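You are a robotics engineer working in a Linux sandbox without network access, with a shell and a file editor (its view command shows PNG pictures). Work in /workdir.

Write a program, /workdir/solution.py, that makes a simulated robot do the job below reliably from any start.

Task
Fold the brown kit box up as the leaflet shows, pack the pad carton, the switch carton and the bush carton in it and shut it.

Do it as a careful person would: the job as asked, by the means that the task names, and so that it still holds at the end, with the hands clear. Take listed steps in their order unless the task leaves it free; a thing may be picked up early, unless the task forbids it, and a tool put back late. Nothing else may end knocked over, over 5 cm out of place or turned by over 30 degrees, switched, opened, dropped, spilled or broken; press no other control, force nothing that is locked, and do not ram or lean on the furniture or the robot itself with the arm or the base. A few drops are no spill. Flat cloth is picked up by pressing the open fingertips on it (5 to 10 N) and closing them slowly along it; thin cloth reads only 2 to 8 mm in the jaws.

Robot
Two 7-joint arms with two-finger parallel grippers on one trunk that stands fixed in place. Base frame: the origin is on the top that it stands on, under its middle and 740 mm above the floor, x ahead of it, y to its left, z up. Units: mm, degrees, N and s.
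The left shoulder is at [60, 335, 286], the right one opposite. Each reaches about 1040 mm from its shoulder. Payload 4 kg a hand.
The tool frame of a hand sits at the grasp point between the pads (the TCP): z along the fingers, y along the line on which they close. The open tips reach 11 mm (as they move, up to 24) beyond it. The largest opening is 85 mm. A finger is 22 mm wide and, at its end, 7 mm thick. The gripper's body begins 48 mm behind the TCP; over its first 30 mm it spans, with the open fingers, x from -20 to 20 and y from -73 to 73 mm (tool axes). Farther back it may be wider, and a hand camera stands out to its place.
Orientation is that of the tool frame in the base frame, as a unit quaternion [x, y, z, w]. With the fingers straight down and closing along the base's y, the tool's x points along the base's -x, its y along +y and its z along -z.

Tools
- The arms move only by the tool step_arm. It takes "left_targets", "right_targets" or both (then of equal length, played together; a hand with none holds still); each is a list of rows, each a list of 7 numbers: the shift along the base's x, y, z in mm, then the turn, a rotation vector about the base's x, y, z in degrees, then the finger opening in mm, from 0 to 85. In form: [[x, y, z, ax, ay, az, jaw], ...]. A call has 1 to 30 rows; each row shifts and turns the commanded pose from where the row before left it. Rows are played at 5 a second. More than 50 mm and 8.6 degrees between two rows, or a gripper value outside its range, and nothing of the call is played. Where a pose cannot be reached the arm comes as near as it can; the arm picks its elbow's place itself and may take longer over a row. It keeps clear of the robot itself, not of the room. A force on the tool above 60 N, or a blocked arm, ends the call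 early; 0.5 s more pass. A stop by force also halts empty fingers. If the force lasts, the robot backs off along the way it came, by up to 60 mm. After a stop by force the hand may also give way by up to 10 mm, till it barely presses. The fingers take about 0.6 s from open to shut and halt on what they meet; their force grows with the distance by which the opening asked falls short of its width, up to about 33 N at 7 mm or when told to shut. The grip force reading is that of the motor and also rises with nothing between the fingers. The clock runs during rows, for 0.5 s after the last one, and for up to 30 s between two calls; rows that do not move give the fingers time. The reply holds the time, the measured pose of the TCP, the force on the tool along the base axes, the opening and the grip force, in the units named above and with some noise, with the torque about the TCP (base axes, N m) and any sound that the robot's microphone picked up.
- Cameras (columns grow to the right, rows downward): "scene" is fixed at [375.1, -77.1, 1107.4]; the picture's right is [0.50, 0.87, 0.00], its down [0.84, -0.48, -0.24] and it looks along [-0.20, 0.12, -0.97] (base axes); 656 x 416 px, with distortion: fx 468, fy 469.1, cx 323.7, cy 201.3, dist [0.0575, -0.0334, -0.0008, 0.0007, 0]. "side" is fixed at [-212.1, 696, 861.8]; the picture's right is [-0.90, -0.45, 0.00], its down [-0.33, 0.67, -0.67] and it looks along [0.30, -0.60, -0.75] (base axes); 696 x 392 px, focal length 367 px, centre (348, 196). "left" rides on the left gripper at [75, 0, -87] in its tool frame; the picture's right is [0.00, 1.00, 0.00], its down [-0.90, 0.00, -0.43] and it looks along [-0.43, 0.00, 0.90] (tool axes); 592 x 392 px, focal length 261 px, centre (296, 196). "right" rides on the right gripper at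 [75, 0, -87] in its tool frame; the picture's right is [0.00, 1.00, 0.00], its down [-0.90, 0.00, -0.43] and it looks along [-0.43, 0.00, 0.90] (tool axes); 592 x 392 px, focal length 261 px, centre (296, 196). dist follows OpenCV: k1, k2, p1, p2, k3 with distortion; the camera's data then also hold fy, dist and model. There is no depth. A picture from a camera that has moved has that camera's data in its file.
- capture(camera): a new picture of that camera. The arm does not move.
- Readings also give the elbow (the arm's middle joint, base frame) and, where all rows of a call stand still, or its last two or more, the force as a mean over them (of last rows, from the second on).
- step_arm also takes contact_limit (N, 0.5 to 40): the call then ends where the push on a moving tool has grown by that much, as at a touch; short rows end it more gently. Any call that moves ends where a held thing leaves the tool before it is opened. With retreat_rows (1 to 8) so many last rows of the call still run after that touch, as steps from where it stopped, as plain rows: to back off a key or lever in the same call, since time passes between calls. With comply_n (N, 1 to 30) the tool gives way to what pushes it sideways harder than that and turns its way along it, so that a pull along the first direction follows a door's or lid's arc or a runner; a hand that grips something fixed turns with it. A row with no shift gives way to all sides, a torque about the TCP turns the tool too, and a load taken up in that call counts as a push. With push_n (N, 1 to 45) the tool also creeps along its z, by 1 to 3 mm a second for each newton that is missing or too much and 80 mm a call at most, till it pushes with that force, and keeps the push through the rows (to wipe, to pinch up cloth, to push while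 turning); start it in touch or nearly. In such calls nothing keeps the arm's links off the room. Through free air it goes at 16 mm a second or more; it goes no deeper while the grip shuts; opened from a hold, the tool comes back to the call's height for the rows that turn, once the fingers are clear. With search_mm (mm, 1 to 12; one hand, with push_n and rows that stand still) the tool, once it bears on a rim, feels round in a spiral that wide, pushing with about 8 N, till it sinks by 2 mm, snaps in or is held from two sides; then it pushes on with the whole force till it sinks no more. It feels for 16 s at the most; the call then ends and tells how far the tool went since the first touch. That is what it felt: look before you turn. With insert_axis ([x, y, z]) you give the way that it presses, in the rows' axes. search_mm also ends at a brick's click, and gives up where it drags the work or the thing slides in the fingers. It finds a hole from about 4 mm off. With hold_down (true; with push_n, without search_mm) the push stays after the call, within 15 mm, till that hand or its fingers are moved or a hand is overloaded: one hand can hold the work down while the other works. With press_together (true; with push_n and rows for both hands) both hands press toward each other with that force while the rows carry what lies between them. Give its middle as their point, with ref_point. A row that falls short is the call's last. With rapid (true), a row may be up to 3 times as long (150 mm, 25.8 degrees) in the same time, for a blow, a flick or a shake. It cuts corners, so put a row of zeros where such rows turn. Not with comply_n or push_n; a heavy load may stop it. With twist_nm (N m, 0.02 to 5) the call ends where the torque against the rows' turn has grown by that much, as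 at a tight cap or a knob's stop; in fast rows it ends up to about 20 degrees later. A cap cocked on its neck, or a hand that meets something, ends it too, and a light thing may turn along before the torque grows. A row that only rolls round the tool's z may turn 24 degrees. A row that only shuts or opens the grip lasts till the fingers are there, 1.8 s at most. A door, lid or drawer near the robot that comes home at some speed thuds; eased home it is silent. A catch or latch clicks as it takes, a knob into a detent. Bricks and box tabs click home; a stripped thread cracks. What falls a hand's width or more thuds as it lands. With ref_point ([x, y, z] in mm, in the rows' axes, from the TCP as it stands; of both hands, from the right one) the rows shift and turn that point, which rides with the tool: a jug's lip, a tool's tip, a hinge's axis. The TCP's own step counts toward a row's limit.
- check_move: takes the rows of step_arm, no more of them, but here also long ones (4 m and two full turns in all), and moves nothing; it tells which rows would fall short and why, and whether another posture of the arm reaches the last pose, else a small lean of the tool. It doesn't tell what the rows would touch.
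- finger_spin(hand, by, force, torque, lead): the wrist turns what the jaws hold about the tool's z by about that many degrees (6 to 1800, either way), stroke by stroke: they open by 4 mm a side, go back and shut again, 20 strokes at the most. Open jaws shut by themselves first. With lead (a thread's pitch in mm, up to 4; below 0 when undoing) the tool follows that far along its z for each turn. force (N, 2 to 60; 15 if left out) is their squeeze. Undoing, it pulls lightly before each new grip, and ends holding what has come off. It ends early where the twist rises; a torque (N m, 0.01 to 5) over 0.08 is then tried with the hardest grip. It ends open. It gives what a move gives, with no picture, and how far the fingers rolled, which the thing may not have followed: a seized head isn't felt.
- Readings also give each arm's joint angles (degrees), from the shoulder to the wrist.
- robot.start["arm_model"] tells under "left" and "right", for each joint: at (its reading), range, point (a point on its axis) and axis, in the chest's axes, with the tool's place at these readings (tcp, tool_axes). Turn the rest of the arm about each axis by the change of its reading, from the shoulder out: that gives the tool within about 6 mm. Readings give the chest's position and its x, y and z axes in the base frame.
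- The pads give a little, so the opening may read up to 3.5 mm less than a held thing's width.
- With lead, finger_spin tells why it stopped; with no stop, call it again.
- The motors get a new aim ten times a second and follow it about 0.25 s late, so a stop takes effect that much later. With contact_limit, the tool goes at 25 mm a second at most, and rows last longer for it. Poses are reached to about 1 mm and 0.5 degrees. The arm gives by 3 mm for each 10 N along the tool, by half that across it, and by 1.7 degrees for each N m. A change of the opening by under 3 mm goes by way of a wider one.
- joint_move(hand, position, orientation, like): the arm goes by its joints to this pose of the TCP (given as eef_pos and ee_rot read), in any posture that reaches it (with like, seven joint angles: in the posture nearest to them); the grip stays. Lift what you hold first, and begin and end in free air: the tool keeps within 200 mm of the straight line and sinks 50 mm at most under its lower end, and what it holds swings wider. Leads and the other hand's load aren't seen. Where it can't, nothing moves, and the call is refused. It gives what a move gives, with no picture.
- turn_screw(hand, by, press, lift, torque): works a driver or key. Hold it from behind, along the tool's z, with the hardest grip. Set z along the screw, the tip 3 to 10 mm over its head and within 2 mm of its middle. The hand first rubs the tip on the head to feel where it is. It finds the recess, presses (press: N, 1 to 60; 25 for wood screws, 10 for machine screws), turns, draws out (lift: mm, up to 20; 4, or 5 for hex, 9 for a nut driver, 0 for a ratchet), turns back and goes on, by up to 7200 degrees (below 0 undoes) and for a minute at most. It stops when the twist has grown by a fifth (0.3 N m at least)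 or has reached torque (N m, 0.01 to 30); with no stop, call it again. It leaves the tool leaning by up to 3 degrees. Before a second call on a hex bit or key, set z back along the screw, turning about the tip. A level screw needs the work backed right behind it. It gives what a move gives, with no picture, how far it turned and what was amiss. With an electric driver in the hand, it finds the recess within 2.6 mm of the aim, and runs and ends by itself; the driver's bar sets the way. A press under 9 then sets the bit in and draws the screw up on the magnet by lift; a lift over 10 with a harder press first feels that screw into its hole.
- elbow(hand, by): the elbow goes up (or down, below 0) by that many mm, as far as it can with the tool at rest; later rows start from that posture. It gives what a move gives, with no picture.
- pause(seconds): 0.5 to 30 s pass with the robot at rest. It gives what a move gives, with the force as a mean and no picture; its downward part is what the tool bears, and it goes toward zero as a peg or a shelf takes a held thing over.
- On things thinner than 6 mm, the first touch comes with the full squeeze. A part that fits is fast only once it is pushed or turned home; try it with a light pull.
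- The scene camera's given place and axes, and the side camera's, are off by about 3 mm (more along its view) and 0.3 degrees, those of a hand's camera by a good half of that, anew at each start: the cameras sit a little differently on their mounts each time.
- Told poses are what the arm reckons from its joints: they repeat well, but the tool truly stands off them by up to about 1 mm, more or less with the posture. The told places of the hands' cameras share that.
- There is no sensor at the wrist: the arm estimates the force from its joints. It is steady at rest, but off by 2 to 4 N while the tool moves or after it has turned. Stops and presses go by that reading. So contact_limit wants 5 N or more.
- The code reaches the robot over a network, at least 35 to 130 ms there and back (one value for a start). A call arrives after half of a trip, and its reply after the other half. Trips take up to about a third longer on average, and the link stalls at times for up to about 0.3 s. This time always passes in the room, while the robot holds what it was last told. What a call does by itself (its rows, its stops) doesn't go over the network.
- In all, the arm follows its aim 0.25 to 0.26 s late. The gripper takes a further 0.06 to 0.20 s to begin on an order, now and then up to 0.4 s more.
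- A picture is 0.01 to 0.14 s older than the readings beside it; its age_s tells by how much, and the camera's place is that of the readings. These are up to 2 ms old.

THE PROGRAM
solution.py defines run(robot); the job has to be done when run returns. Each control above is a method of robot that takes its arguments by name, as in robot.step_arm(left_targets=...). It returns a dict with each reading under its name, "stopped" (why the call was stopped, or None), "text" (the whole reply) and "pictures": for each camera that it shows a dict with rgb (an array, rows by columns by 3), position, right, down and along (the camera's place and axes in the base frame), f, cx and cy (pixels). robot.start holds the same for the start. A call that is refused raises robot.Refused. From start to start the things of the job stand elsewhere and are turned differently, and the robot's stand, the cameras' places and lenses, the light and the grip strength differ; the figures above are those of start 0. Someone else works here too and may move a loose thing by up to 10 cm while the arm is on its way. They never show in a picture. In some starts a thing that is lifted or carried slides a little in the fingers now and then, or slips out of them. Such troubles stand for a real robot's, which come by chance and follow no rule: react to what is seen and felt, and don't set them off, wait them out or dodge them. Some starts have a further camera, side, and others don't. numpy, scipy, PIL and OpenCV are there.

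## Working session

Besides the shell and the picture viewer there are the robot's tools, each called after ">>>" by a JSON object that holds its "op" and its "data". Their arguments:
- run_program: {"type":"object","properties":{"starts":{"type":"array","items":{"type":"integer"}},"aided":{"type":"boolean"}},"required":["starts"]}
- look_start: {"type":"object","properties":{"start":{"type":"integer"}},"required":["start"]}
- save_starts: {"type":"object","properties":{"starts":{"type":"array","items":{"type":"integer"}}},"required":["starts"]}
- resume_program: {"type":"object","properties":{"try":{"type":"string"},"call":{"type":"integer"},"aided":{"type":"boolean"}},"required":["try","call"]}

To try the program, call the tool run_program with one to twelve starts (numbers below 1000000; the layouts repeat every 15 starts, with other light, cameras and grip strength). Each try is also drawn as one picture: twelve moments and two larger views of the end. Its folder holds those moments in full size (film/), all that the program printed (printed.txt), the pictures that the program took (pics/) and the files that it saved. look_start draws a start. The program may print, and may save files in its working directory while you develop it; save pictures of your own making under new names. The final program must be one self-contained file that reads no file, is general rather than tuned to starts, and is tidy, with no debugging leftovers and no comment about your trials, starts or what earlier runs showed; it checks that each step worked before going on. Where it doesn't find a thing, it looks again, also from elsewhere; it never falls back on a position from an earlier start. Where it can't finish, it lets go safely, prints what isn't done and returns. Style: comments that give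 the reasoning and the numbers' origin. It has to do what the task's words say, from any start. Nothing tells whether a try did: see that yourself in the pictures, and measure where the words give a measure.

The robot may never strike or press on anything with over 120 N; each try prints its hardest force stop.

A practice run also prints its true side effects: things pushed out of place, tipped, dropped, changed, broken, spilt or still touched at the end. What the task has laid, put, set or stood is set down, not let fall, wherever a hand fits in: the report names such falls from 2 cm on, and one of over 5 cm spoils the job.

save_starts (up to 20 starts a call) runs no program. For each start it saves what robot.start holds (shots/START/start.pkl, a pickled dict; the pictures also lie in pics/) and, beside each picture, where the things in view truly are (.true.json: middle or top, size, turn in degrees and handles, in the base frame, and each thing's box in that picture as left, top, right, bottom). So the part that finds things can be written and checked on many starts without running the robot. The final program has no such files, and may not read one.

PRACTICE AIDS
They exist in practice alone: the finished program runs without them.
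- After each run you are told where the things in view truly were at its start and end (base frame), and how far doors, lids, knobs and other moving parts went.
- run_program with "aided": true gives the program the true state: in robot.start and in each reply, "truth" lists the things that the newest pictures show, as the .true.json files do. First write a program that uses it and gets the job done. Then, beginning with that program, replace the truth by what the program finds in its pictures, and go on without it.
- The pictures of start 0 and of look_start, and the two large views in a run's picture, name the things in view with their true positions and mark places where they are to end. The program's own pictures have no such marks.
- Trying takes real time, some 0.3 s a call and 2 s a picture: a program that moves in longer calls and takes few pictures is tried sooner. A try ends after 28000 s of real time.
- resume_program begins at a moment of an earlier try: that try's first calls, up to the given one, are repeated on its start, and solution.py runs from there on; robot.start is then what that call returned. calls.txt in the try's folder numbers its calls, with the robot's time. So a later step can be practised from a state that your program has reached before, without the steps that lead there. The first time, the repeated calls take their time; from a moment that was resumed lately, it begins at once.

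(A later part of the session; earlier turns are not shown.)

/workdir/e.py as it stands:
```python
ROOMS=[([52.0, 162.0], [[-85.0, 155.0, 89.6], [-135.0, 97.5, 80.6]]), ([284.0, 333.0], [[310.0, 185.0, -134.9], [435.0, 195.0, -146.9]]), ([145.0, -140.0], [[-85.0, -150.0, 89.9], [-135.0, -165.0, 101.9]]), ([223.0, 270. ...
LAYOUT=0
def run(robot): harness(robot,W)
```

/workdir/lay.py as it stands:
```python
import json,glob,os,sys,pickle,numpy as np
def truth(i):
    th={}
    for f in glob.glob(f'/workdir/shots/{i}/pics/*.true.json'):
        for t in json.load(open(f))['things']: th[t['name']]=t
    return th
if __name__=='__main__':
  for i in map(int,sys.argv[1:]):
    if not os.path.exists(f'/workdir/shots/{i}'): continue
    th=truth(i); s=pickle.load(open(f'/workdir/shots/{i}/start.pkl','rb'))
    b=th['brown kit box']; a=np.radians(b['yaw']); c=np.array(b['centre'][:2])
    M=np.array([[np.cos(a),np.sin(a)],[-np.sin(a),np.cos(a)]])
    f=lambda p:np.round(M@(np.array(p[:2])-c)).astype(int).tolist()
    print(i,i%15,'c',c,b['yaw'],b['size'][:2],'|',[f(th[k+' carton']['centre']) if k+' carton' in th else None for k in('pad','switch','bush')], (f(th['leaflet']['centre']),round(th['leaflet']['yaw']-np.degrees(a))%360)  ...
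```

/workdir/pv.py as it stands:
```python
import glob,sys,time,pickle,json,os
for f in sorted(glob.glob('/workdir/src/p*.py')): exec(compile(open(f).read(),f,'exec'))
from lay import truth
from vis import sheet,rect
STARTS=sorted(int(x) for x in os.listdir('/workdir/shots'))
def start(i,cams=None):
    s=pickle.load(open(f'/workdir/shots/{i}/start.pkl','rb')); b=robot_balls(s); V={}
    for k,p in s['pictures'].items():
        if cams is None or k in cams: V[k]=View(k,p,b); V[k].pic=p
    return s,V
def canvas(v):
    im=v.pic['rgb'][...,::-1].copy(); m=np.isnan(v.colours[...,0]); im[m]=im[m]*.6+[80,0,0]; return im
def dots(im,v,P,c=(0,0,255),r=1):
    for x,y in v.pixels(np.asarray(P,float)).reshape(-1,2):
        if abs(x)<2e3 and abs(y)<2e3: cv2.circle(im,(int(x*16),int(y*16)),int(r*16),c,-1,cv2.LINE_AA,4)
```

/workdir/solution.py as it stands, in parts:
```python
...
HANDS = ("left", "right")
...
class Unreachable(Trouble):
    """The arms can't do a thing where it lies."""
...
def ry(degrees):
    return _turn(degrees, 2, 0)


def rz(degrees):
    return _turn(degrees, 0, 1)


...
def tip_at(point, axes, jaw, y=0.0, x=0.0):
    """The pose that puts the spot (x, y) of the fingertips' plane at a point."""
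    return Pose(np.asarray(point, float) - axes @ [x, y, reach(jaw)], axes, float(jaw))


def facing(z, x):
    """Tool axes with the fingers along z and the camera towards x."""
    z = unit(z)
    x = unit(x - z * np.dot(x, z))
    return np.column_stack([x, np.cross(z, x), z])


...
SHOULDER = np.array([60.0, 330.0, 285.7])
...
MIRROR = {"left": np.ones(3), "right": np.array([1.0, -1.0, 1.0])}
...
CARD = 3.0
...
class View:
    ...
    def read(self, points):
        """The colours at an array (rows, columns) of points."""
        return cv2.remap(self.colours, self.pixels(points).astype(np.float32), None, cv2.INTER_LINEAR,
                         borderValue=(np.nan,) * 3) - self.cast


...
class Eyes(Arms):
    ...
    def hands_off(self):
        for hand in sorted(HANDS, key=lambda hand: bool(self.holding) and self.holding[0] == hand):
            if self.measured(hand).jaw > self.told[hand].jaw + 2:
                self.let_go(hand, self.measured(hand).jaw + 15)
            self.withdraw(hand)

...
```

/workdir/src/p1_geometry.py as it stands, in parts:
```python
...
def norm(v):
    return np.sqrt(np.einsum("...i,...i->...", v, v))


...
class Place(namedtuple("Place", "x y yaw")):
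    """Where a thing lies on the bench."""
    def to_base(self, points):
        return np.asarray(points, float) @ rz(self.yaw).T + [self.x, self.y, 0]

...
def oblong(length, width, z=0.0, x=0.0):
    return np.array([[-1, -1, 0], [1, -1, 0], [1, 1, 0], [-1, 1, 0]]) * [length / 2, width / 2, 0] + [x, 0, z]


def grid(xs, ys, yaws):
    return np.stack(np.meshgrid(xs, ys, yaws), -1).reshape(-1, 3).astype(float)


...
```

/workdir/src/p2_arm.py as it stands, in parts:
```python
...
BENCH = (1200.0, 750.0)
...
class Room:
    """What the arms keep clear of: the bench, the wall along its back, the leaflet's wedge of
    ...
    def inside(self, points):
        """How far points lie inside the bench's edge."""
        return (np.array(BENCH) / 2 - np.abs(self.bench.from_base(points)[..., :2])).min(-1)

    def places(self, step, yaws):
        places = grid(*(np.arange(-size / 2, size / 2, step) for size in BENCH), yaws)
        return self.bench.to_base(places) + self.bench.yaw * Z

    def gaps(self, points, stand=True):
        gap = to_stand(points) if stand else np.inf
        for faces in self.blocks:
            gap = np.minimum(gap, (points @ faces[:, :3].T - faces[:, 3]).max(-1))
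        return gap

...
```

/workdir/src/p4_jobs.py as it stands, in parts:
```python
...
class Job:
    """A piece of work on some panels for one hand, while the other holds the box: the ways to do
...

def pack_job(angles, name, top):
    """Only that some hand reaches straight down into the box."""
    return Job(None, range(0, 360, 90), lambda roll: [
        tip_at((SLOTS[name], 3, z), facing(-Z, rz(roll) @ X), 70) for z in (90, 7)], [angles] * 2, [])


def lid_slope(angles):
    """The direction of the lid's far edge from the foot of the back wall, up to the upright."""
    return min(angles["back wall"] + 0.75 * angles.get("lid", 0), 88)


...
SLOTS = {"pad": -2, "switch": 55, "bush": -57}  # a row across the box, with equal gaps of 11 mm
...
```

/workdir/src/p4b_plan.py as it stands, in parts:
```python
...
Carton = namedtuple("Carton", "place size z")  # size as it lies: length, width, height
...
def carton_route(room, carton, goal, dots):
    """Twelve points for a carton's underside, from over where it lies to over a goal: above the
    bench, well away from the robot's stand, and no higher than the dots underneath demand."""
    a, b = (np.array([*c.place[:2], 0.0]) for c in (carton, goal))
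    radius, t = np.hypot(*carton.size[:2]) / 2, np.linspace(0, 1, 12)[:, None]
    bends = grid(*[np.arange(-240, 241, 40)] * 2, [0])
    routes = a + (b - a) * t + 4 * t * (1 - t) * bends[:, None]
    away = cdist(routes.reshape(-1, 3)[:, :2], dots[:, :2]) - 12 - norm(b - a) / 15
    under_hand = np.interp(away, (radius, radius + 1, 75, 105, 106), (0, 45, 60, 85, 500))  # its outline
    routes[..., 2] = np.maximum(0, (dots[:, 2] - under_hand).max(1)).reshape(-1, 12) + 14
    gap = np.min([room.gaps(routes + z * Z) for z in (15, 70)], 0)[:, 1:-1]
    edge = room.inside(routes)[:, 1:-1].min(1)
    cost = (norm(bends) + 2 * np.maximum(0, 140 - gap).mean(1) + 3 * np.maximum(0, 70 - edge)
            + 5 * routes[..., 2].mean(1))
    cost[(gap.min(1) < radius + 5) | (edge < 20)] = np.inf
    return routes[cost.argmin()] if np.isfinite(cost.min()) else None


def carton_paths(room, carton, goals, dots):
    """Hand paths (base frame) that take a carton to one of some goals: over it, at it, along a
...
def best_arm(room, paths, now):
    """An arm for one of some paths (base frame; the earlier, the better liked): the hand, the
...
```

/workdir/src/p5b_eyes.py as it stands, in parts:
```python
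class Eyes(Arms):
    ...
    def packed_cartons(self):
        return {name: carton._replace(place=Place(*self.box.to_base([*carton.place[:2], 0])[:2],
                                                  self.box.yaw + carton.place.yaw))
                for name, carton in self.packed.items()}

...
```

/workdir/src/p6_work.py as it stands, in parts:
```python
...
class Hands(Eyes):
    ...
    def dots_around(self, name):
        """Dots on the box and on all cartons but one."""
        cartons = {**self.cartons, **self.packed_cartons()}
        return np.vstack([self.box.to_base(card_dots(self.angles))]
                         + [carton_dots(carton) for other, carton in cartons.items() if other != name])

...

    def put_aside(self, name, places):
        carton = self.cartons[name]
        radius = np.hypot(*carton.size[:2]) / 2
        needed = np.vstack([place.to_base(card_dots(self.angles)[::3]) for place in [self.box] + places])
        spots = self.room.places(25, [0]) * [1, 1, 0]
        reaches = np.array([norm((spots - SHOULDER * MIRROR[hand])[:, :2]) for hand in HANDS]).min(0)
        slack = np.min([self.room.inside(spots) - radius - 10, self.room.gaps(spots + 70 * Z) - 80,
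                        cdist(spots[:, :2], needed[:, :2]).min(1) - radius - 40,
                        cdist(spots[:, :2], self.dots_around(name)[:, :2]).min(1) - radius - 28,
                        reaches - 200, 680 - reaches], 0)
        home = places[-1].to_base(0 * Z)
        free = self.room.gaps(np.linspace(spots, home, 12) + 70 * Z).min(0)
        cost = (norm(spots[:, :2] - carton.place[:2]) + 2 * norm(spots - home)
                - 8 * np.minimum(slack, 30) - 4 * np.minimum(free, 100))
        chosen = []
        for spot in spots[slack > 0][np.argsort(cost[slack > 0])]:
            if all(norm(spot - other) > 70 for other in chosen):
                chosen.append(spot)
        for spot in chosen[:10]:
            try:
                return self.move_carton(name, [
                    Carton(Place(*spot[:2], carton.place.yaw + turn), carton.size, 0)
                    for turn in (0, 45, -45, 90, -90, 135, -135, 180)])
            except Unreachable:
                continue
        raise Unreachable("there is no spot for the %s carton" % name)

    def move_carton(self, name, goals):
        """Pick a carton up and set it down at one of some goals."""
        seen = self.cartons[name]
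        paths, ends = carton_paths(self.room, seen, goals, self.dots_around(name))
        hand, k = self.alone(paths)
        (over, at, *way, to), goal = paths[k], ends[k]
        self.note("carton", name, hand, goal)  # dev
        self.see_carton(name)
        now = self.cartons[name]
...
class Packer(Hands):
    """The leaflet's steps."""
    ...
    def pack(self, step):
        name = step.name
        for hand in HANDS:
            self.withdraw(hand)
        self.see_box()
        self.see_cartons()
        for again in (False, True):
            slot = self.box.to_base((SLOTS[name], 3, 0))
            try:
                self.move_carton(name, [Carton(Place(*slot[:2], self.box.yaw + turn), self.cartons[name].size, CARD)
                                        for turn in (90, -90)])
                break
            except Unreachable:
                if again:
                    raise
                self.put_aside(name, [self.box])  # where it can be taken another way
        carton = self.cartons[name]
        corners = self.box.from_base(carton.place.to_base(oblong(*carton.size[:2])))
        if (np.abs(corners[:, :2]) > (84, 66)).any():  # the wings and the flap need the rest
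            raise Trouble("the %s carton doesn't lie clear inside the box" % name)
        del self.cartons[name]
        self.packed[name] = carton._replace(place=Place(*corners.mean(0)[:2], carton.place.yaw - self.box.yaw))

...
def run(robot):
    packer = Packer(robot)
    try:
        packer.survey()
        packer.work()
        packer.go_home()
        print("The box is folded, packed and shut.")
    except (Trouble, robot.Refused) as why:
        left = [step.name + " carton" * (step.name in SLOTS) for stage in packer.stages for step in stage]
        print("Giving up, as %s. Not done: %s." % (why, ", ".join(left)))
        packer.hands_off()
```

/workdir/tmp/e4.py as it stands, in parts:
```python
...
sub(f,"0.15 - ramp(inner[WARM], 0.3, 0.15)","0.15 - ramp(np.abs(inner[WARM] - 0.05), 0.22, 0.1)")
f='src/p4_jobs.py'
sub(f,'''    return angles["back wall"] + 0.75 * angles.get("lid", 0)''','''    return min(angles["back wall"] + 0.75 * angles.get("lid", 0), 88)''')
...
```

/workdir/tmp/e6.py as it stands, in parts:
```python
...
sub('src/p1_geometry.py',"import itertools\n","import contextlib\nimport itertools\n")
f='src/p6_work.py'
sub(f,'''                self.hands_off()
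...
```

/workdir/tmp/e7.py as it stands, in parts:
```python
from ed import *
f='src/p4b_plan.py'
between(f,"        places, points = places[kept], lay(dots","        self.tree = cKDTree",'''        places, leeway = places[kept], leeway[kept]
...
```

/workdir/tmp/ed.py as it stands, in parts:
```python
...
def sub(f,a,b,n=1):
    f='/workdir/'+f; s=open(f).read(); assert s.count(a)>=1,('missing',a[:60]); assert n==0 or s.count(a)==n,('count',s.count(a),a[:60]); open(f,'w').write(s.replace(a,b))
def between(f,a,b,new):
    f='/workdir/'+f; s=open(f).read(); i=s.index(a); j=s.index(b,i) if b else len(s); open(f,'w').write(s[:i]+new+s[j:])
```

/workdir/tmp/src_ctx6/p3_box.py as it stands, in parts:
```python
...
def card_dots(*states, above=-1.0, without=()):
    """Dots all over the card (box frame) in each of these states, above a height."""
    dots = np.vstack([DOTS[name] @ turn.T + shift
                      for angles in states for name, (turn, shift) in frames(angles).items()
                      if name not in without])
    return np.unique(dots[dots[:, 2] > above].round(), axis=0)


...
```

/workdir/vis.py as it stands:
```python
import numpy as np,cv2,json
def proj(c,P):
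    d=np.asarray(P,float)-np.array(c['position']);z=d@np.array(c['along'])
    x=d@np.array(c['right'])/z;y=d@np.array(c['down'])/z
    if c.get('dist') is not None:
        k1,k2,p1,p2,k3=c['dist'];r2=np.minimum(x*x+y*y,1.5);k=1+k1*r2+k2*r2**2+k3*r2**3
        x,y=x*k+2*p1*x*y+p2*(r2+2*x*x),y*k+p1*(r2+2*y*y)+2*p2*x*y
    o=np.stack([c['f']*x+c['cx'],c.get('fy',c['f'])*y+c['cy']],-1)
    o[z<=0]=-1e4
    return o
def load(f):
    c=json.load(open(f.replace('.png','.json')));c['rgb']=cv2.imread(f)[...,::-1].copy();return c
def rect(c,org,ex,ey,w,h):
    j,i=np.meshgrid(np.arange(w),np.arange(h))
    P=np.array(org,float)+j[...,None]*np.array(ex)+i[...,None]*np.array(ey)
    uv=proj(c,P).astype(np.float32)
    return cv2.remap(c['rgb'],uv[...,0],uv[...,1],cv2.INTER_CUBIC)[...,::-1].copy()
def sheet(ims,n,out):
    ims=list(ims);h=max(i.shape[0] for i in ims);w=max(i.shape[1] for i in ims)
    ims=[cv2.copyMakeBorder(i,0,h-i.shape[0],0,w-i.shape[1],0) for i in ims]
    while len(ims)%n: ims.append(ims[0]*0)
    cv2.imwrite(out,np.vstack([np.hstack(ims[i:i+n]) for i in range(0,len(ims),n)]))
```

```bash
cd /workdir && cat src/p5_sight.py
```

```text
# ---------------------------------------------------------------- seeing

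def robot_balls(reply):
    """Closely set balls over the whole robot, to blank it out of the pictures."""
    rods = [(a, b, r, r) for a, b, r in STAND]
    links = [(0, 4), (4, 8), (8, 13), (13, 10), (10, 9), (14, 14), (15, 15), (16, 17),
             (18, 20), (20, 22), (22, 9), (20, 9), (19, 21), (21, 23), (23, 9), (21, 9)]
    for hand in HANDS:
        balls = arm_balls(hand, reply[hand + "_joint angles"], np.clip(reply[hand + "_width"], 0, 85))
        rods += [(balls[i], balls[j], RADII[i] + 2, RADII[j] + 2) for i, j in links]
        rods += [(tip, tip + 7 * unit(balls[9] - balls[10]), 14, 14) for tip in balls[TIPS]]
    return np.vstack([np.linspace([*a, ra], [*b, rb], int(2 * norm(np.subtract(b, a)) / ra) + 2)
                      for a, b, ra, rb in rods])


class View:
    """A picture as logarithms of lightness, warmth (red over blue) and greenness, whose steps
    across an edge depend neither on the light nor on the camera's colour cast. What the robot
    hides is blank (NaN)."""

    def __init__(self, camera, picture, robot):
        self.camera, self.position = camera, np.array(picture["position"], float)
        self.axes = np.array([picture[key] for key in ("right", "down", "along")], float)
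        self.given, self.cast = (self.position, self.axes), np.zeros(3, np.float32)
        self.focal = picture["f"], picture.get("fy") or picture["f"]
        self.centre = picture["cx"], picture["cy"]
        self.dist = picture.get("dist")
        rgb = cv2.GaussianBlur(np.asarray(picture["rgb"], np.float32), (0, 0), 0.6)
        r, g, b = np.log(rgb + 8).transpose(2, 0, 1)
        self.colours = np.dstack([(r + 2 * g + b) / 4, r - b, 2 * g - r - b])
        height, width = r.shape
        rows, columns = np.mgrid[1:height:4, 1:width:4]
        rays = unit(np.dstack([(columns - self.centre[0]) / self.focal[0],
                               (rows - self.centre[1]) / self.focal[1], np.ones(rows.shape)]) @ self.axes)
        middles = robot[:, :3] - self.position
        grazing = norm(middles) ** 2 - robot[:, 3] ** 2
        hidden = (rays @ middles[grazing > 0].T > np.sqrt(grazing[grazing > 0])).any(-1)
        self.colours[cv2.resize(hidden.astype(np.float32), (width, height)) > 0.3] = np.nan

    def correct(self, error, cast):
        """Allow for the camera's shift (mm) and turn (degrees) on its mount, in its own axes."""
        position, axes = self.given
        self.position, self.axes, self.cast = position + error[:3] @ axes, about(error[3:], -1) @ axes, cast
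        return self

    def pixels(self, points):
        x, y, z = np.moveaxis(((points - self.position) @ self.axes.T).astype(np.float32), -1, 0)
        depth = np.maximum(z, 1e-3)
        x, y = x / depth, y / depth
        if self.dist is not None:
            k1, k2, p1, p2, k3 = map(float, self.dist)
            x, y = np.clip(x, -3, 3), np.clip(y, -3, 3)
            r2 = np.minimum(x * x + y * y, 1.8)  # the series holds inside the picture only
            k = 1 + r2 * (k1 + r2 * (k2 + r2 * k3)) + 2 * p1 * y + 2 * p2 * x
            x, y = x * k + p2 * r2, y * k + p1 * r2
        return np.stack([self.focal[0] * x + self.centre[0], self.focal[1] * y + self.centre[1]], -1)

    def read(self, points):
        """The colours at an array (rows, columns) of points."""
        return cv2.remap(self.colours, self.pixels(points).astype(np.float32), None, cv2.INTER_LINEAR,
                         borderValue=(np.nan,) * 3) - self.cast


# Things are found by their edges. A Sighting holds points of a thing's edges (in its own frame)
# that a view should show, the directions that lead across them out of the thing, and a test that
# scores the colours inside against those outside from 0 to 1.
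Sighting = namedtuple("Sighting", "view points across test")
LIGHT, WARM, GREEN = (np.s_[..., k] for k in range(3))


# The colours as read from pictures (warmth, greenness): bench 0.05, 0.05; card 0.5, 0.1; the
# room's floor 0.35, 0.1; pad carton -0.1, 0.8; bush carton 1.2, 0.9; the cartons' stripe -0.7.
def warmer(inner, outer):
    return ramp(inner[WARM] - outer[WARM], 0.03, 0.33) * ramp(inner[GREEN], 0.45, 0.3)


def greyer(inner, outer):
    redder = (outer[WARM] - outer[GREEN]) - (inner[WARM] - inner[GREEN])
    return ramp(redder + (inner - outer)[LIGHT] / 6, 0.03, 0.2) * ramp(np.abs(inner[WARM] - 0.05), 0.3, 0.15)


def unlike(inner, outer):
    return ramp(norm(inner - outer), 0.04, 0.3)


def cut_edge(inner, outer):
    return unlike(inner, outer) * ramp(inner[WARM], 0.12, 0.3)


def overhang(inner, outer):
    """Beyond the bench lies the room's floor, which has nearly the card's colour."""
    return np.maximum(warmer(inner, outer), cut_edge(inner, outer))


def marks(sighting, places, width):
    """Each edge point's score (NaN if unseen) with the thing at each of some places. The colours
    are read so many mm to either side, or 1.3 pixels if that is more."""
    view, points, across, test = sighting
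    places = np.atleast_2d(places)
    turn, shift = np.swapaxes(rz(places[:, 2]), 1, 2), (places * [1, 1, 0])[:, None]
    points, across = points @ turn + shift, across @ turn
    across *= np.maximum(width, 1.3 * norm(points - view.position) / view.focal[0])[..., None]
    return test(view.read(points - across), view.read(points + across))


def total(sightings, places, width):
    return sum(np.concatenate([np.nansum(marks(sighting, part, width) - 0.15, 1)
                               for part in np.array_split(places, len(places) // 4000 + 1)])
               for sighting in sightings if len(sighting.points)) + np.zeros(len(places))


def settle(sightings, place, first, last, lever):
    """Climb to the best place nearby, in steps that halve from first to last (mm)."""
    around = np.array(list(itertools.product((0, -1, 1), repeat=3))) * [1, 1, np.degrees(1 / lever)]
    place, step = np.array(place, float), first
    while step >= last:
        for _ in range(6):
            k = np.argmax(total(sightings, place + step * around, 1.5 * step))
            place += step * around[k]
            if k == 0:
                break
        step /= 2
    return Place(place[0], place[1], wrap(place[2]))


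def search(sightings, places, step, last, lever):
    """The best of the few best in a grid of places, once each has been settled."""
    score, found = total(sightings, places, 0.7 * step), []
    for _ in range(5):
        best = places[np.argmax(score)]
        found.append(settle(sightings, best, step / 2, last, lever))
        score[(norm((places - best)[:, :2]) < 2.5 * step) & (np.abs(wrap(places - best)[:, 2]) < 20)] = -1e9
    return found[np.argmax(total(sightings, np.array(found), 1.5 * last))]


def quality(sightings, place, width):
    """How many of the edge points are in sight, and their mean score."""
    score = np.concatenate([[]] + [marks(s, place, width)[0] for s in sightings if len(s.points)])
    score = score[~np.isnan(score)]
    return len(score), score.mean() if len(score) else 0.0


def is_seen(sightings, place, width=3):
    """Things score 0.5 and more where they are, and chance edges up to 0.25."""
    count, mean = quality(sightings, place, width)
    return count >= 16 and mean > 0.25 + 1.4 / np.sqrt(count)


def rim(corners, step):
    """Points round a level, anticlockwise outline, with the outward direction at each."""
    corners = np.asarray(corners, float)
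    found = [(a + (b - a) * (k + 0.5) / n, np.cross(unit(b - a), Z))
             for a, b in zip(corners, np.roll(corners, -1, 0))
             for n in [int(norm(b - a) / step + 0.5)] for k in range(n)]
    return tuple(np.array(column) for column in zip(*found))


def within_reach(step, yaws):
    places = grid(np.arange(-900, 901, step), np.arange(-900, 901, step), yaws)
    return places[norm(places[:, :2]) < 900]


def find_bench(views, leaflet):
    """The bench's top, with y to its back. The camera post stands on it, and so does the
    leaflet, which faces the front."""
    places = within_reach(40, leaflet.yaw + np.arange(-42, 43, 3))
    for spot in (np.zeros(3), leaflet.to_base(100 * Y)):
        local = np.einsum("nji,nj->ni", rz(places[:, 2]), spot - places * [1, 1, 0])
        places = places[(2 * np.abs(local[:, :2]) < BENCH).all(1)]
    sightings = [Sighting(view, *rim(oblong(*BENCH), 40), greyer) for view in views]
    place = search(sightings, places, 40, 4, 500)
    return place if is_seen(sightings, place, 15) else None


def find_leaflet(views):
    """The leaflet, by its brown drawings. Its board is 420 by 300 mm and leans back by 28
    degrees; its frame lies under the middle of its lower edge, with y to the back."""
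    drawings = [(x, y, 42, 29) for x in (-152, -50, 50, 150) for y in (141, 227)]
    drawings += [(-150, 50, 42, 32), (-24, 50, 52, 36), (129, 47, 42, 38)]
    board = rx(62).T
    ring = np.array([rz(a) @ X for a in range(0, 360, 60)])
    points = np.vstack([[x, y, 0] + ring * [a, b, 0] for x, y, a, b in drawings]) @ board
    sightings = [Sighting(view, points, np.tile(ring @ board, (len(drawings), 1)), warmer) for view in views]
    place = search(sightings, within_reach(30, np.arange(0, 360, 9)), 30, 7, 150)
    return place if is_seen(sightings, place, 15) else None


def _free(name, points):
    """Which points of a panel's rim lie on a cut edge rather than on a crease."""
    creased = [name] * (name != "floor") + [other for other, panel in PANELS.items() if panel.parent == name]
    return np.all([np.abs((points - PANELS[other].pivot) @ PANELS[other].out) > 2 for other in creased], 0)


RIMS = {name: (points, out, _free(name, points)) for name, panel in PANELS.items()
        for points, out in [rim(panel.outline, 5)]}


def card_depth(eye, rays, posed):
    """How far each ray goes till it meets the card."""
    depth = np.full(len(rays), np.inf)
    for name, (turn, shift) in posed.items():
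        start, way, outline = (eye - shift) @ turn, rays @ turn, PANELS[name].outline
        t = (CARD / 2 - start[2]) / (way[:, 2] + 1e-12)
        out = unit(np.cross(np.roll(outline, -1, 0) - outline, Z))
        inside = ((start + t[:, None] * way) @ out.T < (outline * out).sum(1) + 1).all(1)
        depth = np.where(inside & (t > 0), np.minimum(depth, t), depth)
    return depth


def box_sightings(view, room, place, angles, names=PANELS):
    """What a view should show of some panels: their outline against the bench and beyond it,
    and their cut edges in front of other card."""
    eye, posed = place.from_base(view.position), frames(angles)
    points, out, face, free = (np.concatenate(column) for column in zip(*(
        (points @ turn.T + shift, out @ turn.T, 0 * out + turn[:, 2], free)
        for (points, out, free), (turn, shift) in ((RIMS[name], posed[name]) for name in names))))
    rays = unit(points - eye)
    across = unit(np.cross(np.cross(face, out), rays))
    across *= np.sign((across * out).sum(1))[:, None]
    seen = card_depth(eye, rays, posed) > norm(points - eye) - 6
    points = points + CARD / 2 * np.sign((across * face).sum(1))[:, None] * face
    bare = np.isinf(card_depth(eye, unit(points + 4 * across - eye), posed))
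    x, y, _ = (points - rays * (points[:, 2:] - CARD) / np.minimum(rays[:, 2:], -1e-3)).T
    free = free & ~bare & ~((np.abs(np.abs(x) - 53) < 22) & (np.abs(y + 80) < 6))  # a slot would mislead
    off = room.inside(place.to_base(np.c_[x, y, 0 * x])) < 0
    return [Sighting(view, points[seen & part], across[seen & part], test)
            for part, test in ((bare & ~off, warmer), (bare & off, overhang), (free, cut_edge))]


def thinned(sightings, every):
    return [s._replace(points=s.points[::every], across=s.across[::every]) for s in sightings]


def find_blank(views, room):
    sightings = thinned([box_sightings(view, room, room.bench, {})[0] for view in views], 5)
    place = search(sightings, room.places(30, np.arange(0, 360, 6)), 30, 1.5, 200)
    return place if is_seen(sightings, place, 6) else None


def family(name):
    return [name] + [kin for child, panel in PANELS.items() if panel.parent == name for kin in family(child)]


def firm_panels(angles, doubtful=()):
    """The panels that tell where the box is: those that are flat or stand square."""
    loose = [name for name in PANELS if angles.get(name) and ("ear" in name or abs(angles[name] - 90) > 8)]
    return [name for name in PANELS if not any(name in family(other) for other in [*loose, *doubtful])]


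def track(sightings, place, step, lever):
    """Where a thing now is that lay at a place: close by, unless it fits well, and far better,
    within the 100 mm by which someone may have moved it."""
    near = settle(sightings, place, step / 3, step / 25, lever)
    shifts, turns = np.arange(-130, 131, step), np.degrees(step / lever) * np.arange(-6, 7)
    far = search(thinned(sightings, lever // 50 + 1), place + grid(shifts, shifts, turns), step, step / 17, lever)
    scores = total(sightings, np.array([near, far]), step / 5)
    better = scores[1] > 1.2 * max(scores[0], 0) + lever / 8
    return far if better and is_seen(sightings, far) else near


def sweep(name, low, high):
    return [{name: angle} for angle in range(low, high, 2)]


def crease_scores(views, room, place, angles, states):
    """How well the pictures agree with each of some states of a few creases: the panels' edges
    speak for a state, bare bench where card should be against it. Near cameras count most."""
    def covered(inner, outer):
        return 0.15 - ramp(np.abs(inner[WARM] - 0.05), 0.22, 0.1)

    names = sorted({kin for name in states[0] for kin in family(name)
                    if kin in states[0] or not ("ear" in kin and angles.get(kin))})
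    scores = np.zeros(len(states))
    for k, state in enumerate(states):
        posed = frames({**angles, **state})
        faces = np.vstack([(0.7 * DOTS[name][::2] + 0.3 * DOTS[name].mean(0)) @ posed[name][0].T + posed[name][1]
                           for name in names])
        for view in views:
            sightings = box_sightings(view, room, place, {**angles, **state}, names)
            sightings.append(Sighting(view, faces, 0 * faces, covered))
            weight = min(1, 300 / norm(view.position - place.to_base(faces.mean(0))))
            scores[k] += weight * total(sightings, np.array([place]), 1.2)[0]
    return scores


def edge_equations(sighting, place, pixels):
    """Measure how far the card's outline lies from where it is expected, within so many pixels.
    Returns those offsets, their uncertainty (a pixel and 1 mm, as neighbours share their errors)
    and how they change with the box's place and with the camera's error."""
    view = sighting.view
    points, across = place.to_base(sighting.points), sighting.across @ rz(place.yaw).T
    pixel = np.abs((points - view.position) @ view.axes[2]) / view.focal[0]
    steps = np.arange(-pixels - 1.5, pixels + 1.6, 0.5)[:, None] * pixel
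    colours = view.read(points + steps[..., None] * across)
    drop = np.nan_to_num((colours[:-6] - colours[6:])[WARM] * warmer(colours[:-6], colours[6:]))
    weight = np.maximum(drop - 0.6 * drop.max(0), 0) + 1e-9
    offset = (weight * steps[3:-3]).sum(0) / weight.sum(0)
    clear = (drop.max(0) > 0.12) & ~np.isnan(colours).any((0, 2))
    turns = [np.radians(np.cross(points - pivot, across)) for pivot in (place.to_base(0 * Z), view.position)]
    slopes = np.hstack([across[:, :2], turns[0][:, 2:], -across @ view.axes.T, -turns[1] @ view.axes.T])
    return offset[clear], 1 + pixel[clear], slopes[clear]


class Cameras:
    """How the cameras truly sit, and their colour casts. Their errors are learnt, as in a Kalman filter, from the way
    in which they disagree about the box; that brings 3 to 10 mm down to about 1."""

    def __init__(self, cameras):
        self.part = {camera: np.arange(3, 9) + 6 * k for k, camera in enumerate(cameras)}
        moving = np.array([camera in HANDS for camera in cameras])
        given = np.repeat([3.0, 0.3], 3)  # from the robot's description; 60 % of it on a hand
        self.spread = np.diag(np.r_[0, 0, 0, np.kron(np.where(moving, 0.6, 1.2), given)] ** 2)
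        # The box may have been nudged since the last look, and an arm's error varies with its posture.
        self.drift = np.diag(np.r_[6, 6, 2, np.kron(np.where(moving, 0.08, 0.01), given)] ** 2)
        self.state = np.zeros(len(self.drift))
        self.casts = {camera: np.zeros(3, np.float32) for camera in cameras}

    def correct(self, view):
        return view.correct(self.state[self.part[view.camera]], self.casts[view.camera])

    def balance(self, views, bare):
        """Learn the casts from some points of bare bench."""
        for camera, cast in self.casts.items():
            colours = np.vstack([view.read(bare[None])[0] + view.cast for view in views if view.camera == camera])
            if np.isfinite(colours[LIGHT]).sum() > 30:
                cast[1:] = np.nanmedian(colours, 0)[1:] - 0.05

    def fit(self, sightings, place):
        """The box's exact place, given a rough one."""
        self.state[:3] = place
        before, trust = self.state.copy(), np.linalg.inv(self.spread + self.drift)
        for pixels in (8, 6, 4, 3, 3):
            normal, pull = trust.copy(), trust @ (before - self.state)
            for sighting in sightings:
                view = self.correct(sighting.view)
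                if sighting.test is not cut_edge and len(sighting.points):
                    offset, sigma, slopes = edge_equations(sighting, Place(*self.state[:3]), pixels)
                    weighted = slopes.T / (sigma ** 2 + (5 * offset / pixels) ** 2)  # strays count less
                    part = np.r_[:3, self.part[view.camera]]
                    normal[np.ix_(part, part)] += weighted @ slopes
                    pull[part] += weighted @ offset
            self.state += np.linalg.solve(normal, pull)
        self.spread = np.linalg.inv(normal)
        return Place(*self.state[:3])


# The cartons' sizes, and how well a colour matches each. All have a blue stripe at one end.
Looks = namedtuple("Looks", "size colour")
CARTONS = {
    "pad": Looks((78, 56, 19), lambda c: ramp(c[GREEN] - np.maximum(c[WARM], 0), 0.15, 0.45)),
    "switch": Looks((70, 36, 26), lambda c: ramp(np.abs(c[WARM] - 0.05) + np.abs(c[GREEN]), 0.45, 0.3)),
    "bush": Looks((58, 32, 20), lambda c: ramp(np.minimum(c[WARM] - 0.3, c[GREEN]), 0.25, 0.5))}


def carton_sightings(views, name, size, z):
    """The edges of a carton's top. The stripe takes 0.29 of the carton's height from its length."""
    def test(inner, outer):
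        step = 0.7 * unlike(inner, outer) + 0.3 * ramp(norm(inner - outer), 0.3, 0.9)
        if name == "switch":  # as grey as the bench, but lighter
            step = ramp((inner - outer)[LIGHT] + np.abs(inner - outer)[WARM], 0.04, 0.3)
        return CARTONS[name].colour(inner) * step

    def striped(inner, outer):
        return test(inner, outer) * ramp((inner - outer)[WARM], 0.05, 0.3) * ramp(outer[WARM], 0.05, -0.25)

    (length, width, height), upright = size, size == CARTONS[name].size
    stripe = 0.29 * height * upright
    points, across = rim(oblong(length - stripe, width, z + height, stripe / 2), 9)
    end = np.nonzero((across[:, 0] < -0.5) & upright)[0]
    return [Sighting(view, points[part], across[part], check) for view in views
            for part, check in ((..., test), (end, striped))]


def either_way(sightings, place):
    """A carton's place, with its stripe at the end where that shows best."""
    both = [settle(sightings, place._replace(yaw=place.yaw + turn), 3, 0.3, 35) for turn in (0, 180)]
    return both[np.argmax(total(sightings, np.array(both), 2))]


def find_carton(views, name, places):
    """A carton's place and its size as it lies, upright or tipped on its side. None if unseen."""
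    length, width, height = CARTONS[name].size
    found = []
    for size, liking in [((length, width, height), 1)] + [((length, height, width), 0.8)] * (width < 45):
        sightings = carton_sightings(views, name, size, 0)
        place = either_way(sightings, search(sightings, places, 10, 1, 35))
        if is_seen(sightings, place):
            found.append((liking * total(sightings, np.array([place]), 1.5)[0], place, size))
    return max(found)[1:] if found else None
```

```bash
cd /workdir && cat > tmp/top.py <<'EOF'
from pv import *
def top(e,extra=(),S=0.7):
    im=np.full((int(1100*S),int(1300*S),3),255,np.uint8)
    P=lambda p:np.stack([(650-np.asarray(p)[...,1])*S,(550-np.asarray(p)[...,0])*S],-1).astype(np.int32)
    cv2.polylines(im,[P(e.room.bench.to_base(oblong(*BENCH)))],True,(0,0,0),1)
    g=grid(np.arange(-500,550,8),np.arange(-650,650,8),[30])
    for z,c in((90,(200,200,200)),(15,(120,120,120))):
        g[:,2]=z
        for p in P(g[e.room.gaps(g)<0]): cv2.circle(im,tuple(map(int,p)),2,c,-1)
    d=e.box.to_base(card_dots(e.angles))
    for p,z in zip(P(d),d[:,2]): cv2.circle(im,tuple(map(int,p)),1,(40,100,int(min(255,100+z))),-1)
    for n,c in {**e.cartons,**e.packed_cartons()}.items():
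        cv2.polylines(im,[P(c.place.to_base(oblong(*c.size[:2])))],True,dict(pad=(0,160,0),switch=(200,0,0),bush=(0,180,230))[n],2)
    for pts,c in extra:
        for p in P(pts): cv2.circle(im,tuple(map(int,p)),3,c,-1)
    return im
def load(i):
    b,blocks,box,A,(C,P),q=pickle.load(open('tmp/retry%s.pkl'%i,'rb')); e=Packer.__new__(Packer); e.room=r=Room(Place(*b),Place(*b)); r.blocks=blocks; e.box=Place(*box); e.angles=A
    e.cartons,e.packed=({k:Carton(Place(*c[0]),*c[1:]) for k,c in d.items()} for d in(C,P)); e.q=q; return e
if __name__=='__main__':
    cv2.imwrite('tmp/a.jpg',np.hstack([top(load(i)) for i in sys.argv[1:]]))
EOF
cat py; ./py tmp/top.py 30 55
```

```text
#!/bin/bash
cd /workdir; OMP_NUM_THREADS=1 PYTHONPATH=$PYTHONPATH:/workdir exec python3 "$@"
```

View /workdir/tmp/a.jpg

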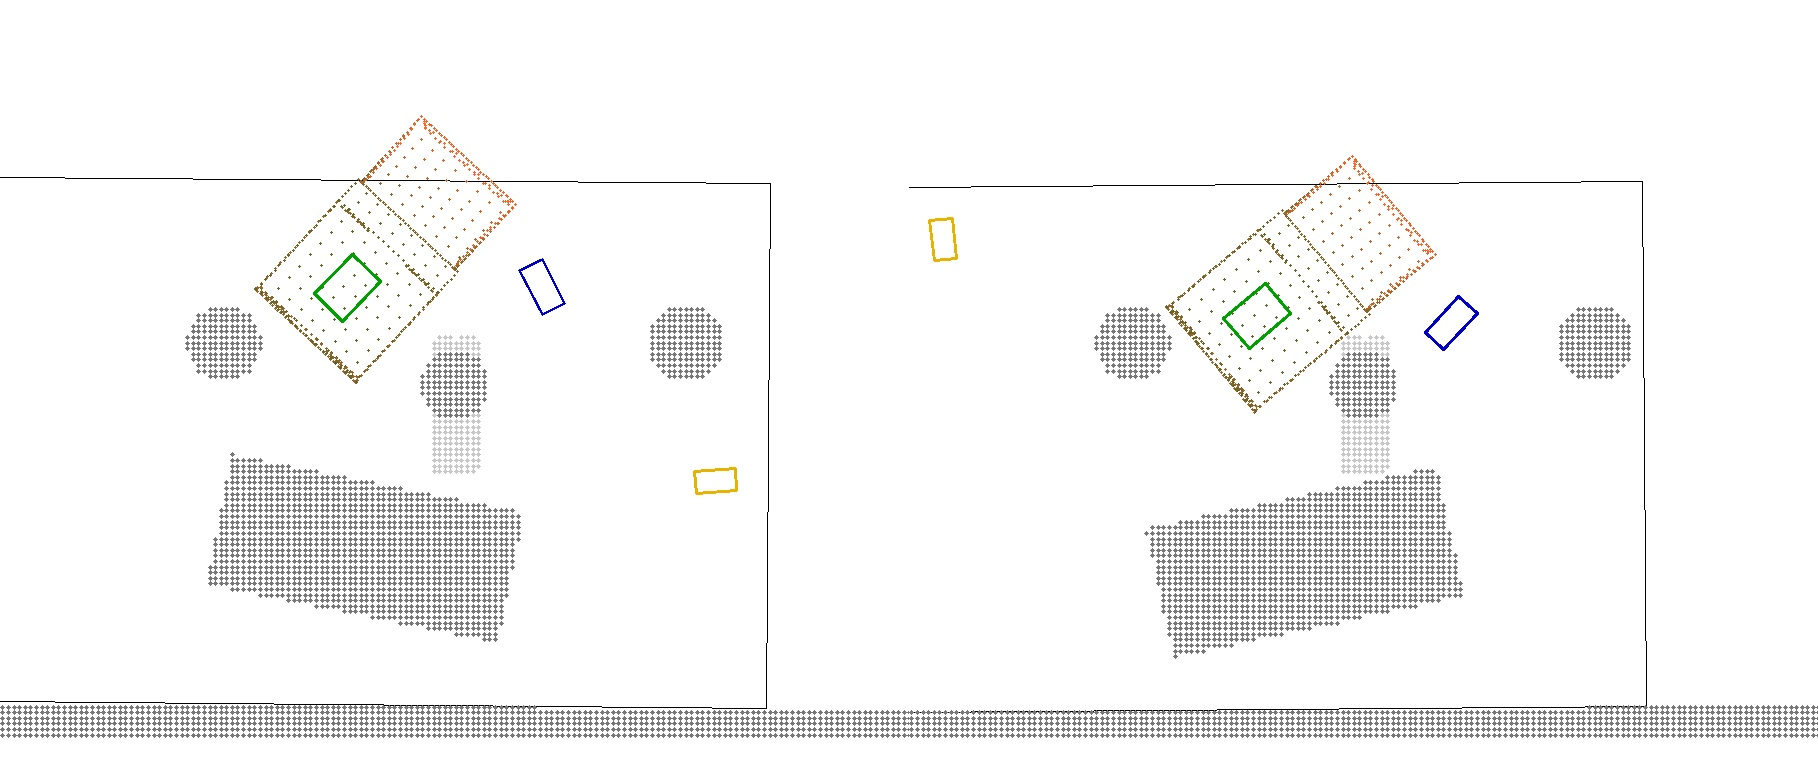

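```bash
cd /workdir && cp -r src tmp/src_ctx7 && cat > tmp/k2.py <<'EOF'
from tmp.top import *
I=lambda p:str(np.round(p).astype(int).tolist()).replace(' ','')
ims=[]
for i in sys.argv[1:]:
    e=load(i); r=e.room; n='switch'; slot=e.box.to_base((SLOTS[n],3,0)); c=e.cartons[n]
    G=[Carton(Place(*slot[:2],e.box.yaw+t),c.size,3) for t in(90,-90)]; d=e.dots_around(n)
    spots=r.places(50,[0])*[1,1,0]
    ok=np.min([r.inside(spots)-45,r.gaps(spots+70*Z)-60,cdist(spots[:,:2],d[:,:2]).min(1)-60,700-norm(spots)],0)>0
    ex=[]; t0=time.time()
    for s in spots[ok]:
        res=[best_arm(r,carton_paths(r,Carton(Place(*s[:2],y),c.size,0),G,d)[0],e.q) for y in(0,45,90,135)]
        for k,b in enumerate(res): ex.append((s[None]+[(k%2)*10-5,(k//2)*10-5,0],(0,0,0) if b is None else (255,0,0) if b[0]=='left' else (0,0,255)))
    print(ok.sum(),time.time()-t0); ims.append(top(e,ex))
cv2.imwrite('tmp/a.jpg',np.hstack(ims))
EOF
./py tmp/k2.py 30 55
```

```text
135 85.69824981689453
127 75.47555541992188
```

View /workdir/tmp/a.jpg

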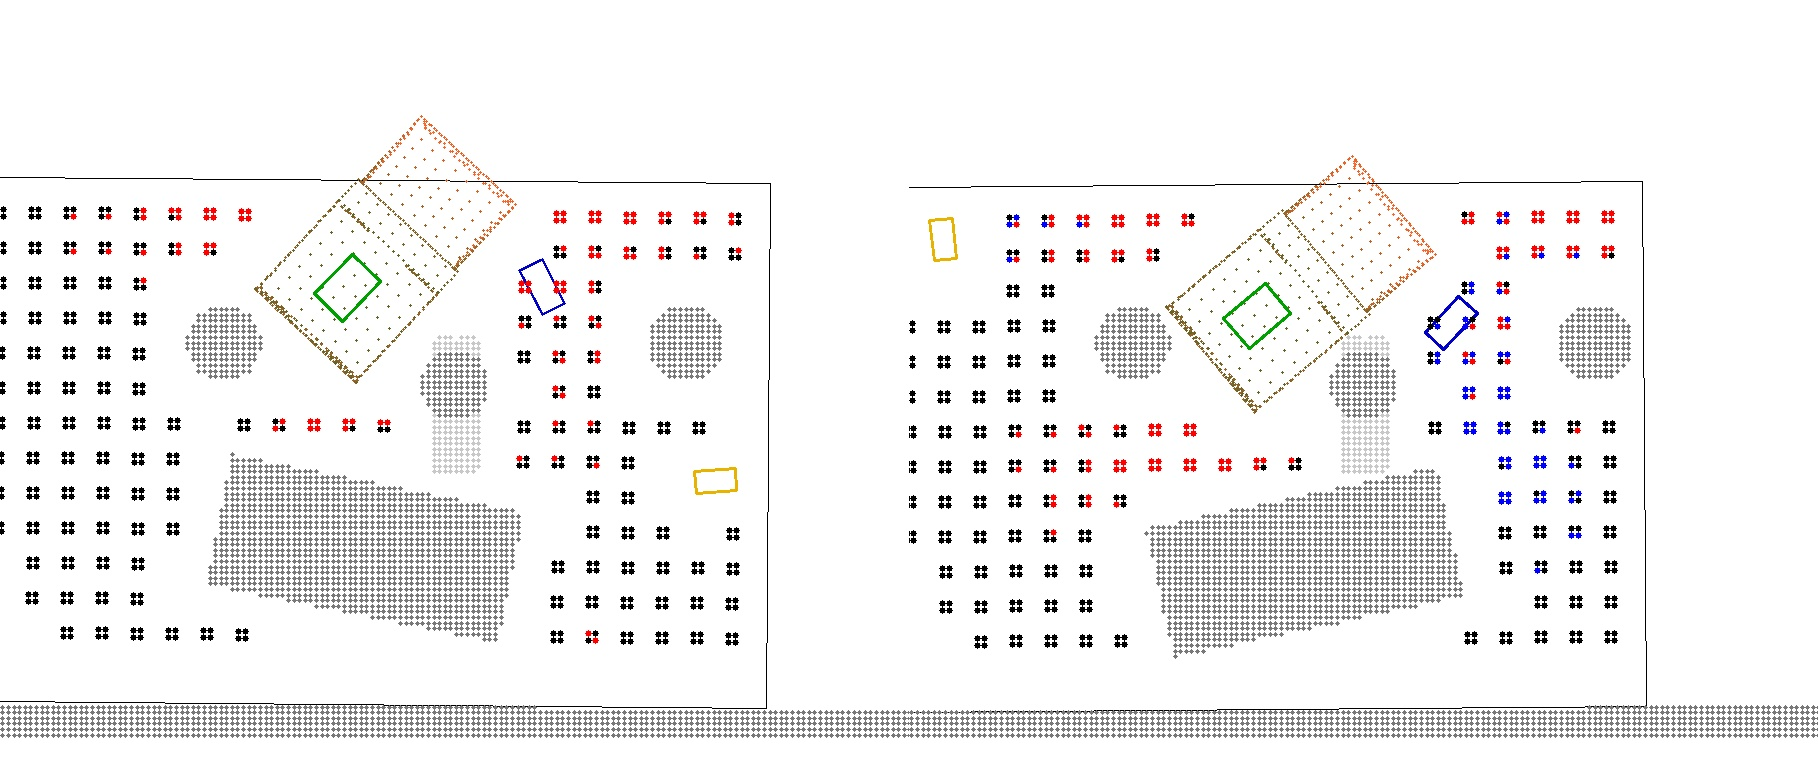

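```bash
cd /workdir && cat > tmp/e1.py <<'EOF'
from ed import *
between('src/p4_jobs.py','def pack_job(','def lid_slope(','''def pack_job(angles, name, top):
    """That a hand reaches down into the box, closing across the pad carton and along the other
    two, beside which the fingers have no room."""
    ways = [rz(turn + 90 * (name == "pad")) @ ry(tilt) @ facing(-Z, X) for tilt in (0, 12, -12) for turn in (0, 180)]
    return Job(None, ways, lambda axes: [tip_at((SLOTS[name], 3, z), axes, 70) for z in (110, 7)], [angles] * 2, [])


''')
sub('src/p4b_plan.py','+ 5 * routes[..., 2].mean(1))','+ 3 * routes[..., 2].max(1))')
between('src/p6_work.py','    def put_aside(','    def move_carton(','''    def free_spots(self, name, places):
        """Spots for a carton that are clear of the box at some places, the handiest first."""
        carton = self.cartons[name]
        radius = np.hypot(*carton.size[:2]) / 2
        needed = np.vstack([place.to_base(card_dots(self.angles)[::3]) for place in [self.box] + places])
        spots = self.room.places(25, [0]) * [1, 1, 0]
        reaches = np.array([norm((spots - SHOULDER * MIRROR[hand])[:, :2]) for hand in HANDS]).min(0)
        slack = np.min([self.room.inside(spots) - radius - 10, self.room.gaps(spots + 70 * Z) - 80,
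                        cdist(spots[:, :2], needed[:, :2]).min(1) - radius - 40,
                        cdist(spots[:, :2], self.dots_around(name)[:, :2]).min(1) - radius - 28,
                        reaches - 200, 680 - reaches], 0)
        home = places[-1].to_base(0 * Z)
        free = self.room.gaps(np.linspace(spots, home, 12) + 70 * Z).min(0)
        cost = (norm(spots[:, :2] - carton.place[:2]) + 2 * norm(spots - home)
                - 8 * np.minimum(slack, 30) - 4 * np.minimum(free, 100))
        chosen = []
        for spot in spots[slack > 0][np.argsort(cost[slack > 0])]:
            if all(norm(spot - other) > 60 for other in chosen):
                chosen.append(spot)
        return chosen[:20]

    def put_aside(self, name, places, onward=()):
        """Move a carton to a free spot; with onward goals, to one from where it can go on to them."""
        carton, dots = self.cartons[name], self.dots_around(name)
        for spot in self.free_spots(name, places):
            goals = [Carton(Place(*spot[:2], carton.place.yaw + turn), carton.size, 0) for turn in (0, 45, -45, 90)]
            if onward:
                goals = [goal for goal in goals
                         if best_arm(self.room, carton_paths(self.room, goal, onward, dots)[0], self.home)]
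            if len(goals) > 2:  # such a spot will still do if the carton ends a little off
                with contextlib.suppress(Unreachable):
                    return self.move_carton(name, goals + [
                        goal._replace(place=Place(*(goal.place + 180 * Z))) for goal in goals])
        raise Unreachable("there is no spot for the %s carton" % name)

''')
between('src/p6_work.py','        for again in (False, True):\n            slot','        carton = self.cartons[name]\n        corners','''        for relays in range(3):
            slot = self.box.to_base((SLOTS[name], 3, 0))
            goals = [Carton(Place(*slot[:2], self.box.yaw + turn), self.cartons[name].size, CARD) for turn in (90, -90)]
            try:
                self.move_carton(name, goals)
                break
            except Unreachable:  # then by way of a spot where it can be taken anew
                if relays == 2:
                    raise
            try:
                self.put_aside(name, [self.box], goals)
            except Unreachable:
                self.put_aside(name, [self.box])
''')
sub('src/p6_work.py','''        packer.hands_off()''','''        with contextlib.suppress(robot.Refused):
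            packer.hands_off()''')
EOF
./py tmp/e1.py && cat > final <<'EOF'
#!/bin/bash
cd /workdir; cat src/p*.py | grep -v '# dev$' > solution.py; python3 -c "import ast;ast.parse(open('solution.py').read())"; wc -l solution.py
EOF
chmod +x final; ./mm 30 55 45 25
```

```text
30 L0 . M219,69,176  pad switch bush....   ! engage:66 rows room35 arm35 j1 miss0 q6 16
 M112,130,238 ........ switch. bush M131,102,-122 .[809s cpu135]392 calls 210 MB
55 L10 . M214,67,175  pad switch bush.... M106,134,241 ......... bush.[809s cpu116]393 calls 219 MB
45 L0 . M215,60,175  pad switch bush....frwa 0.3 M142,142,224 ..ribaea 0.2...... switch. bush M188,134,182 .[894s cpu158]433 calls 202 MB
25 L10 . M217,-85,4  pad switch bush.... M142,-144,317  pad. M111,-143,298 ........ bush.[830s cpu185]409 calls 211 MB
```

```bash
cd /workdir && ./build prim.py e.py
```

```text
(no output)
```

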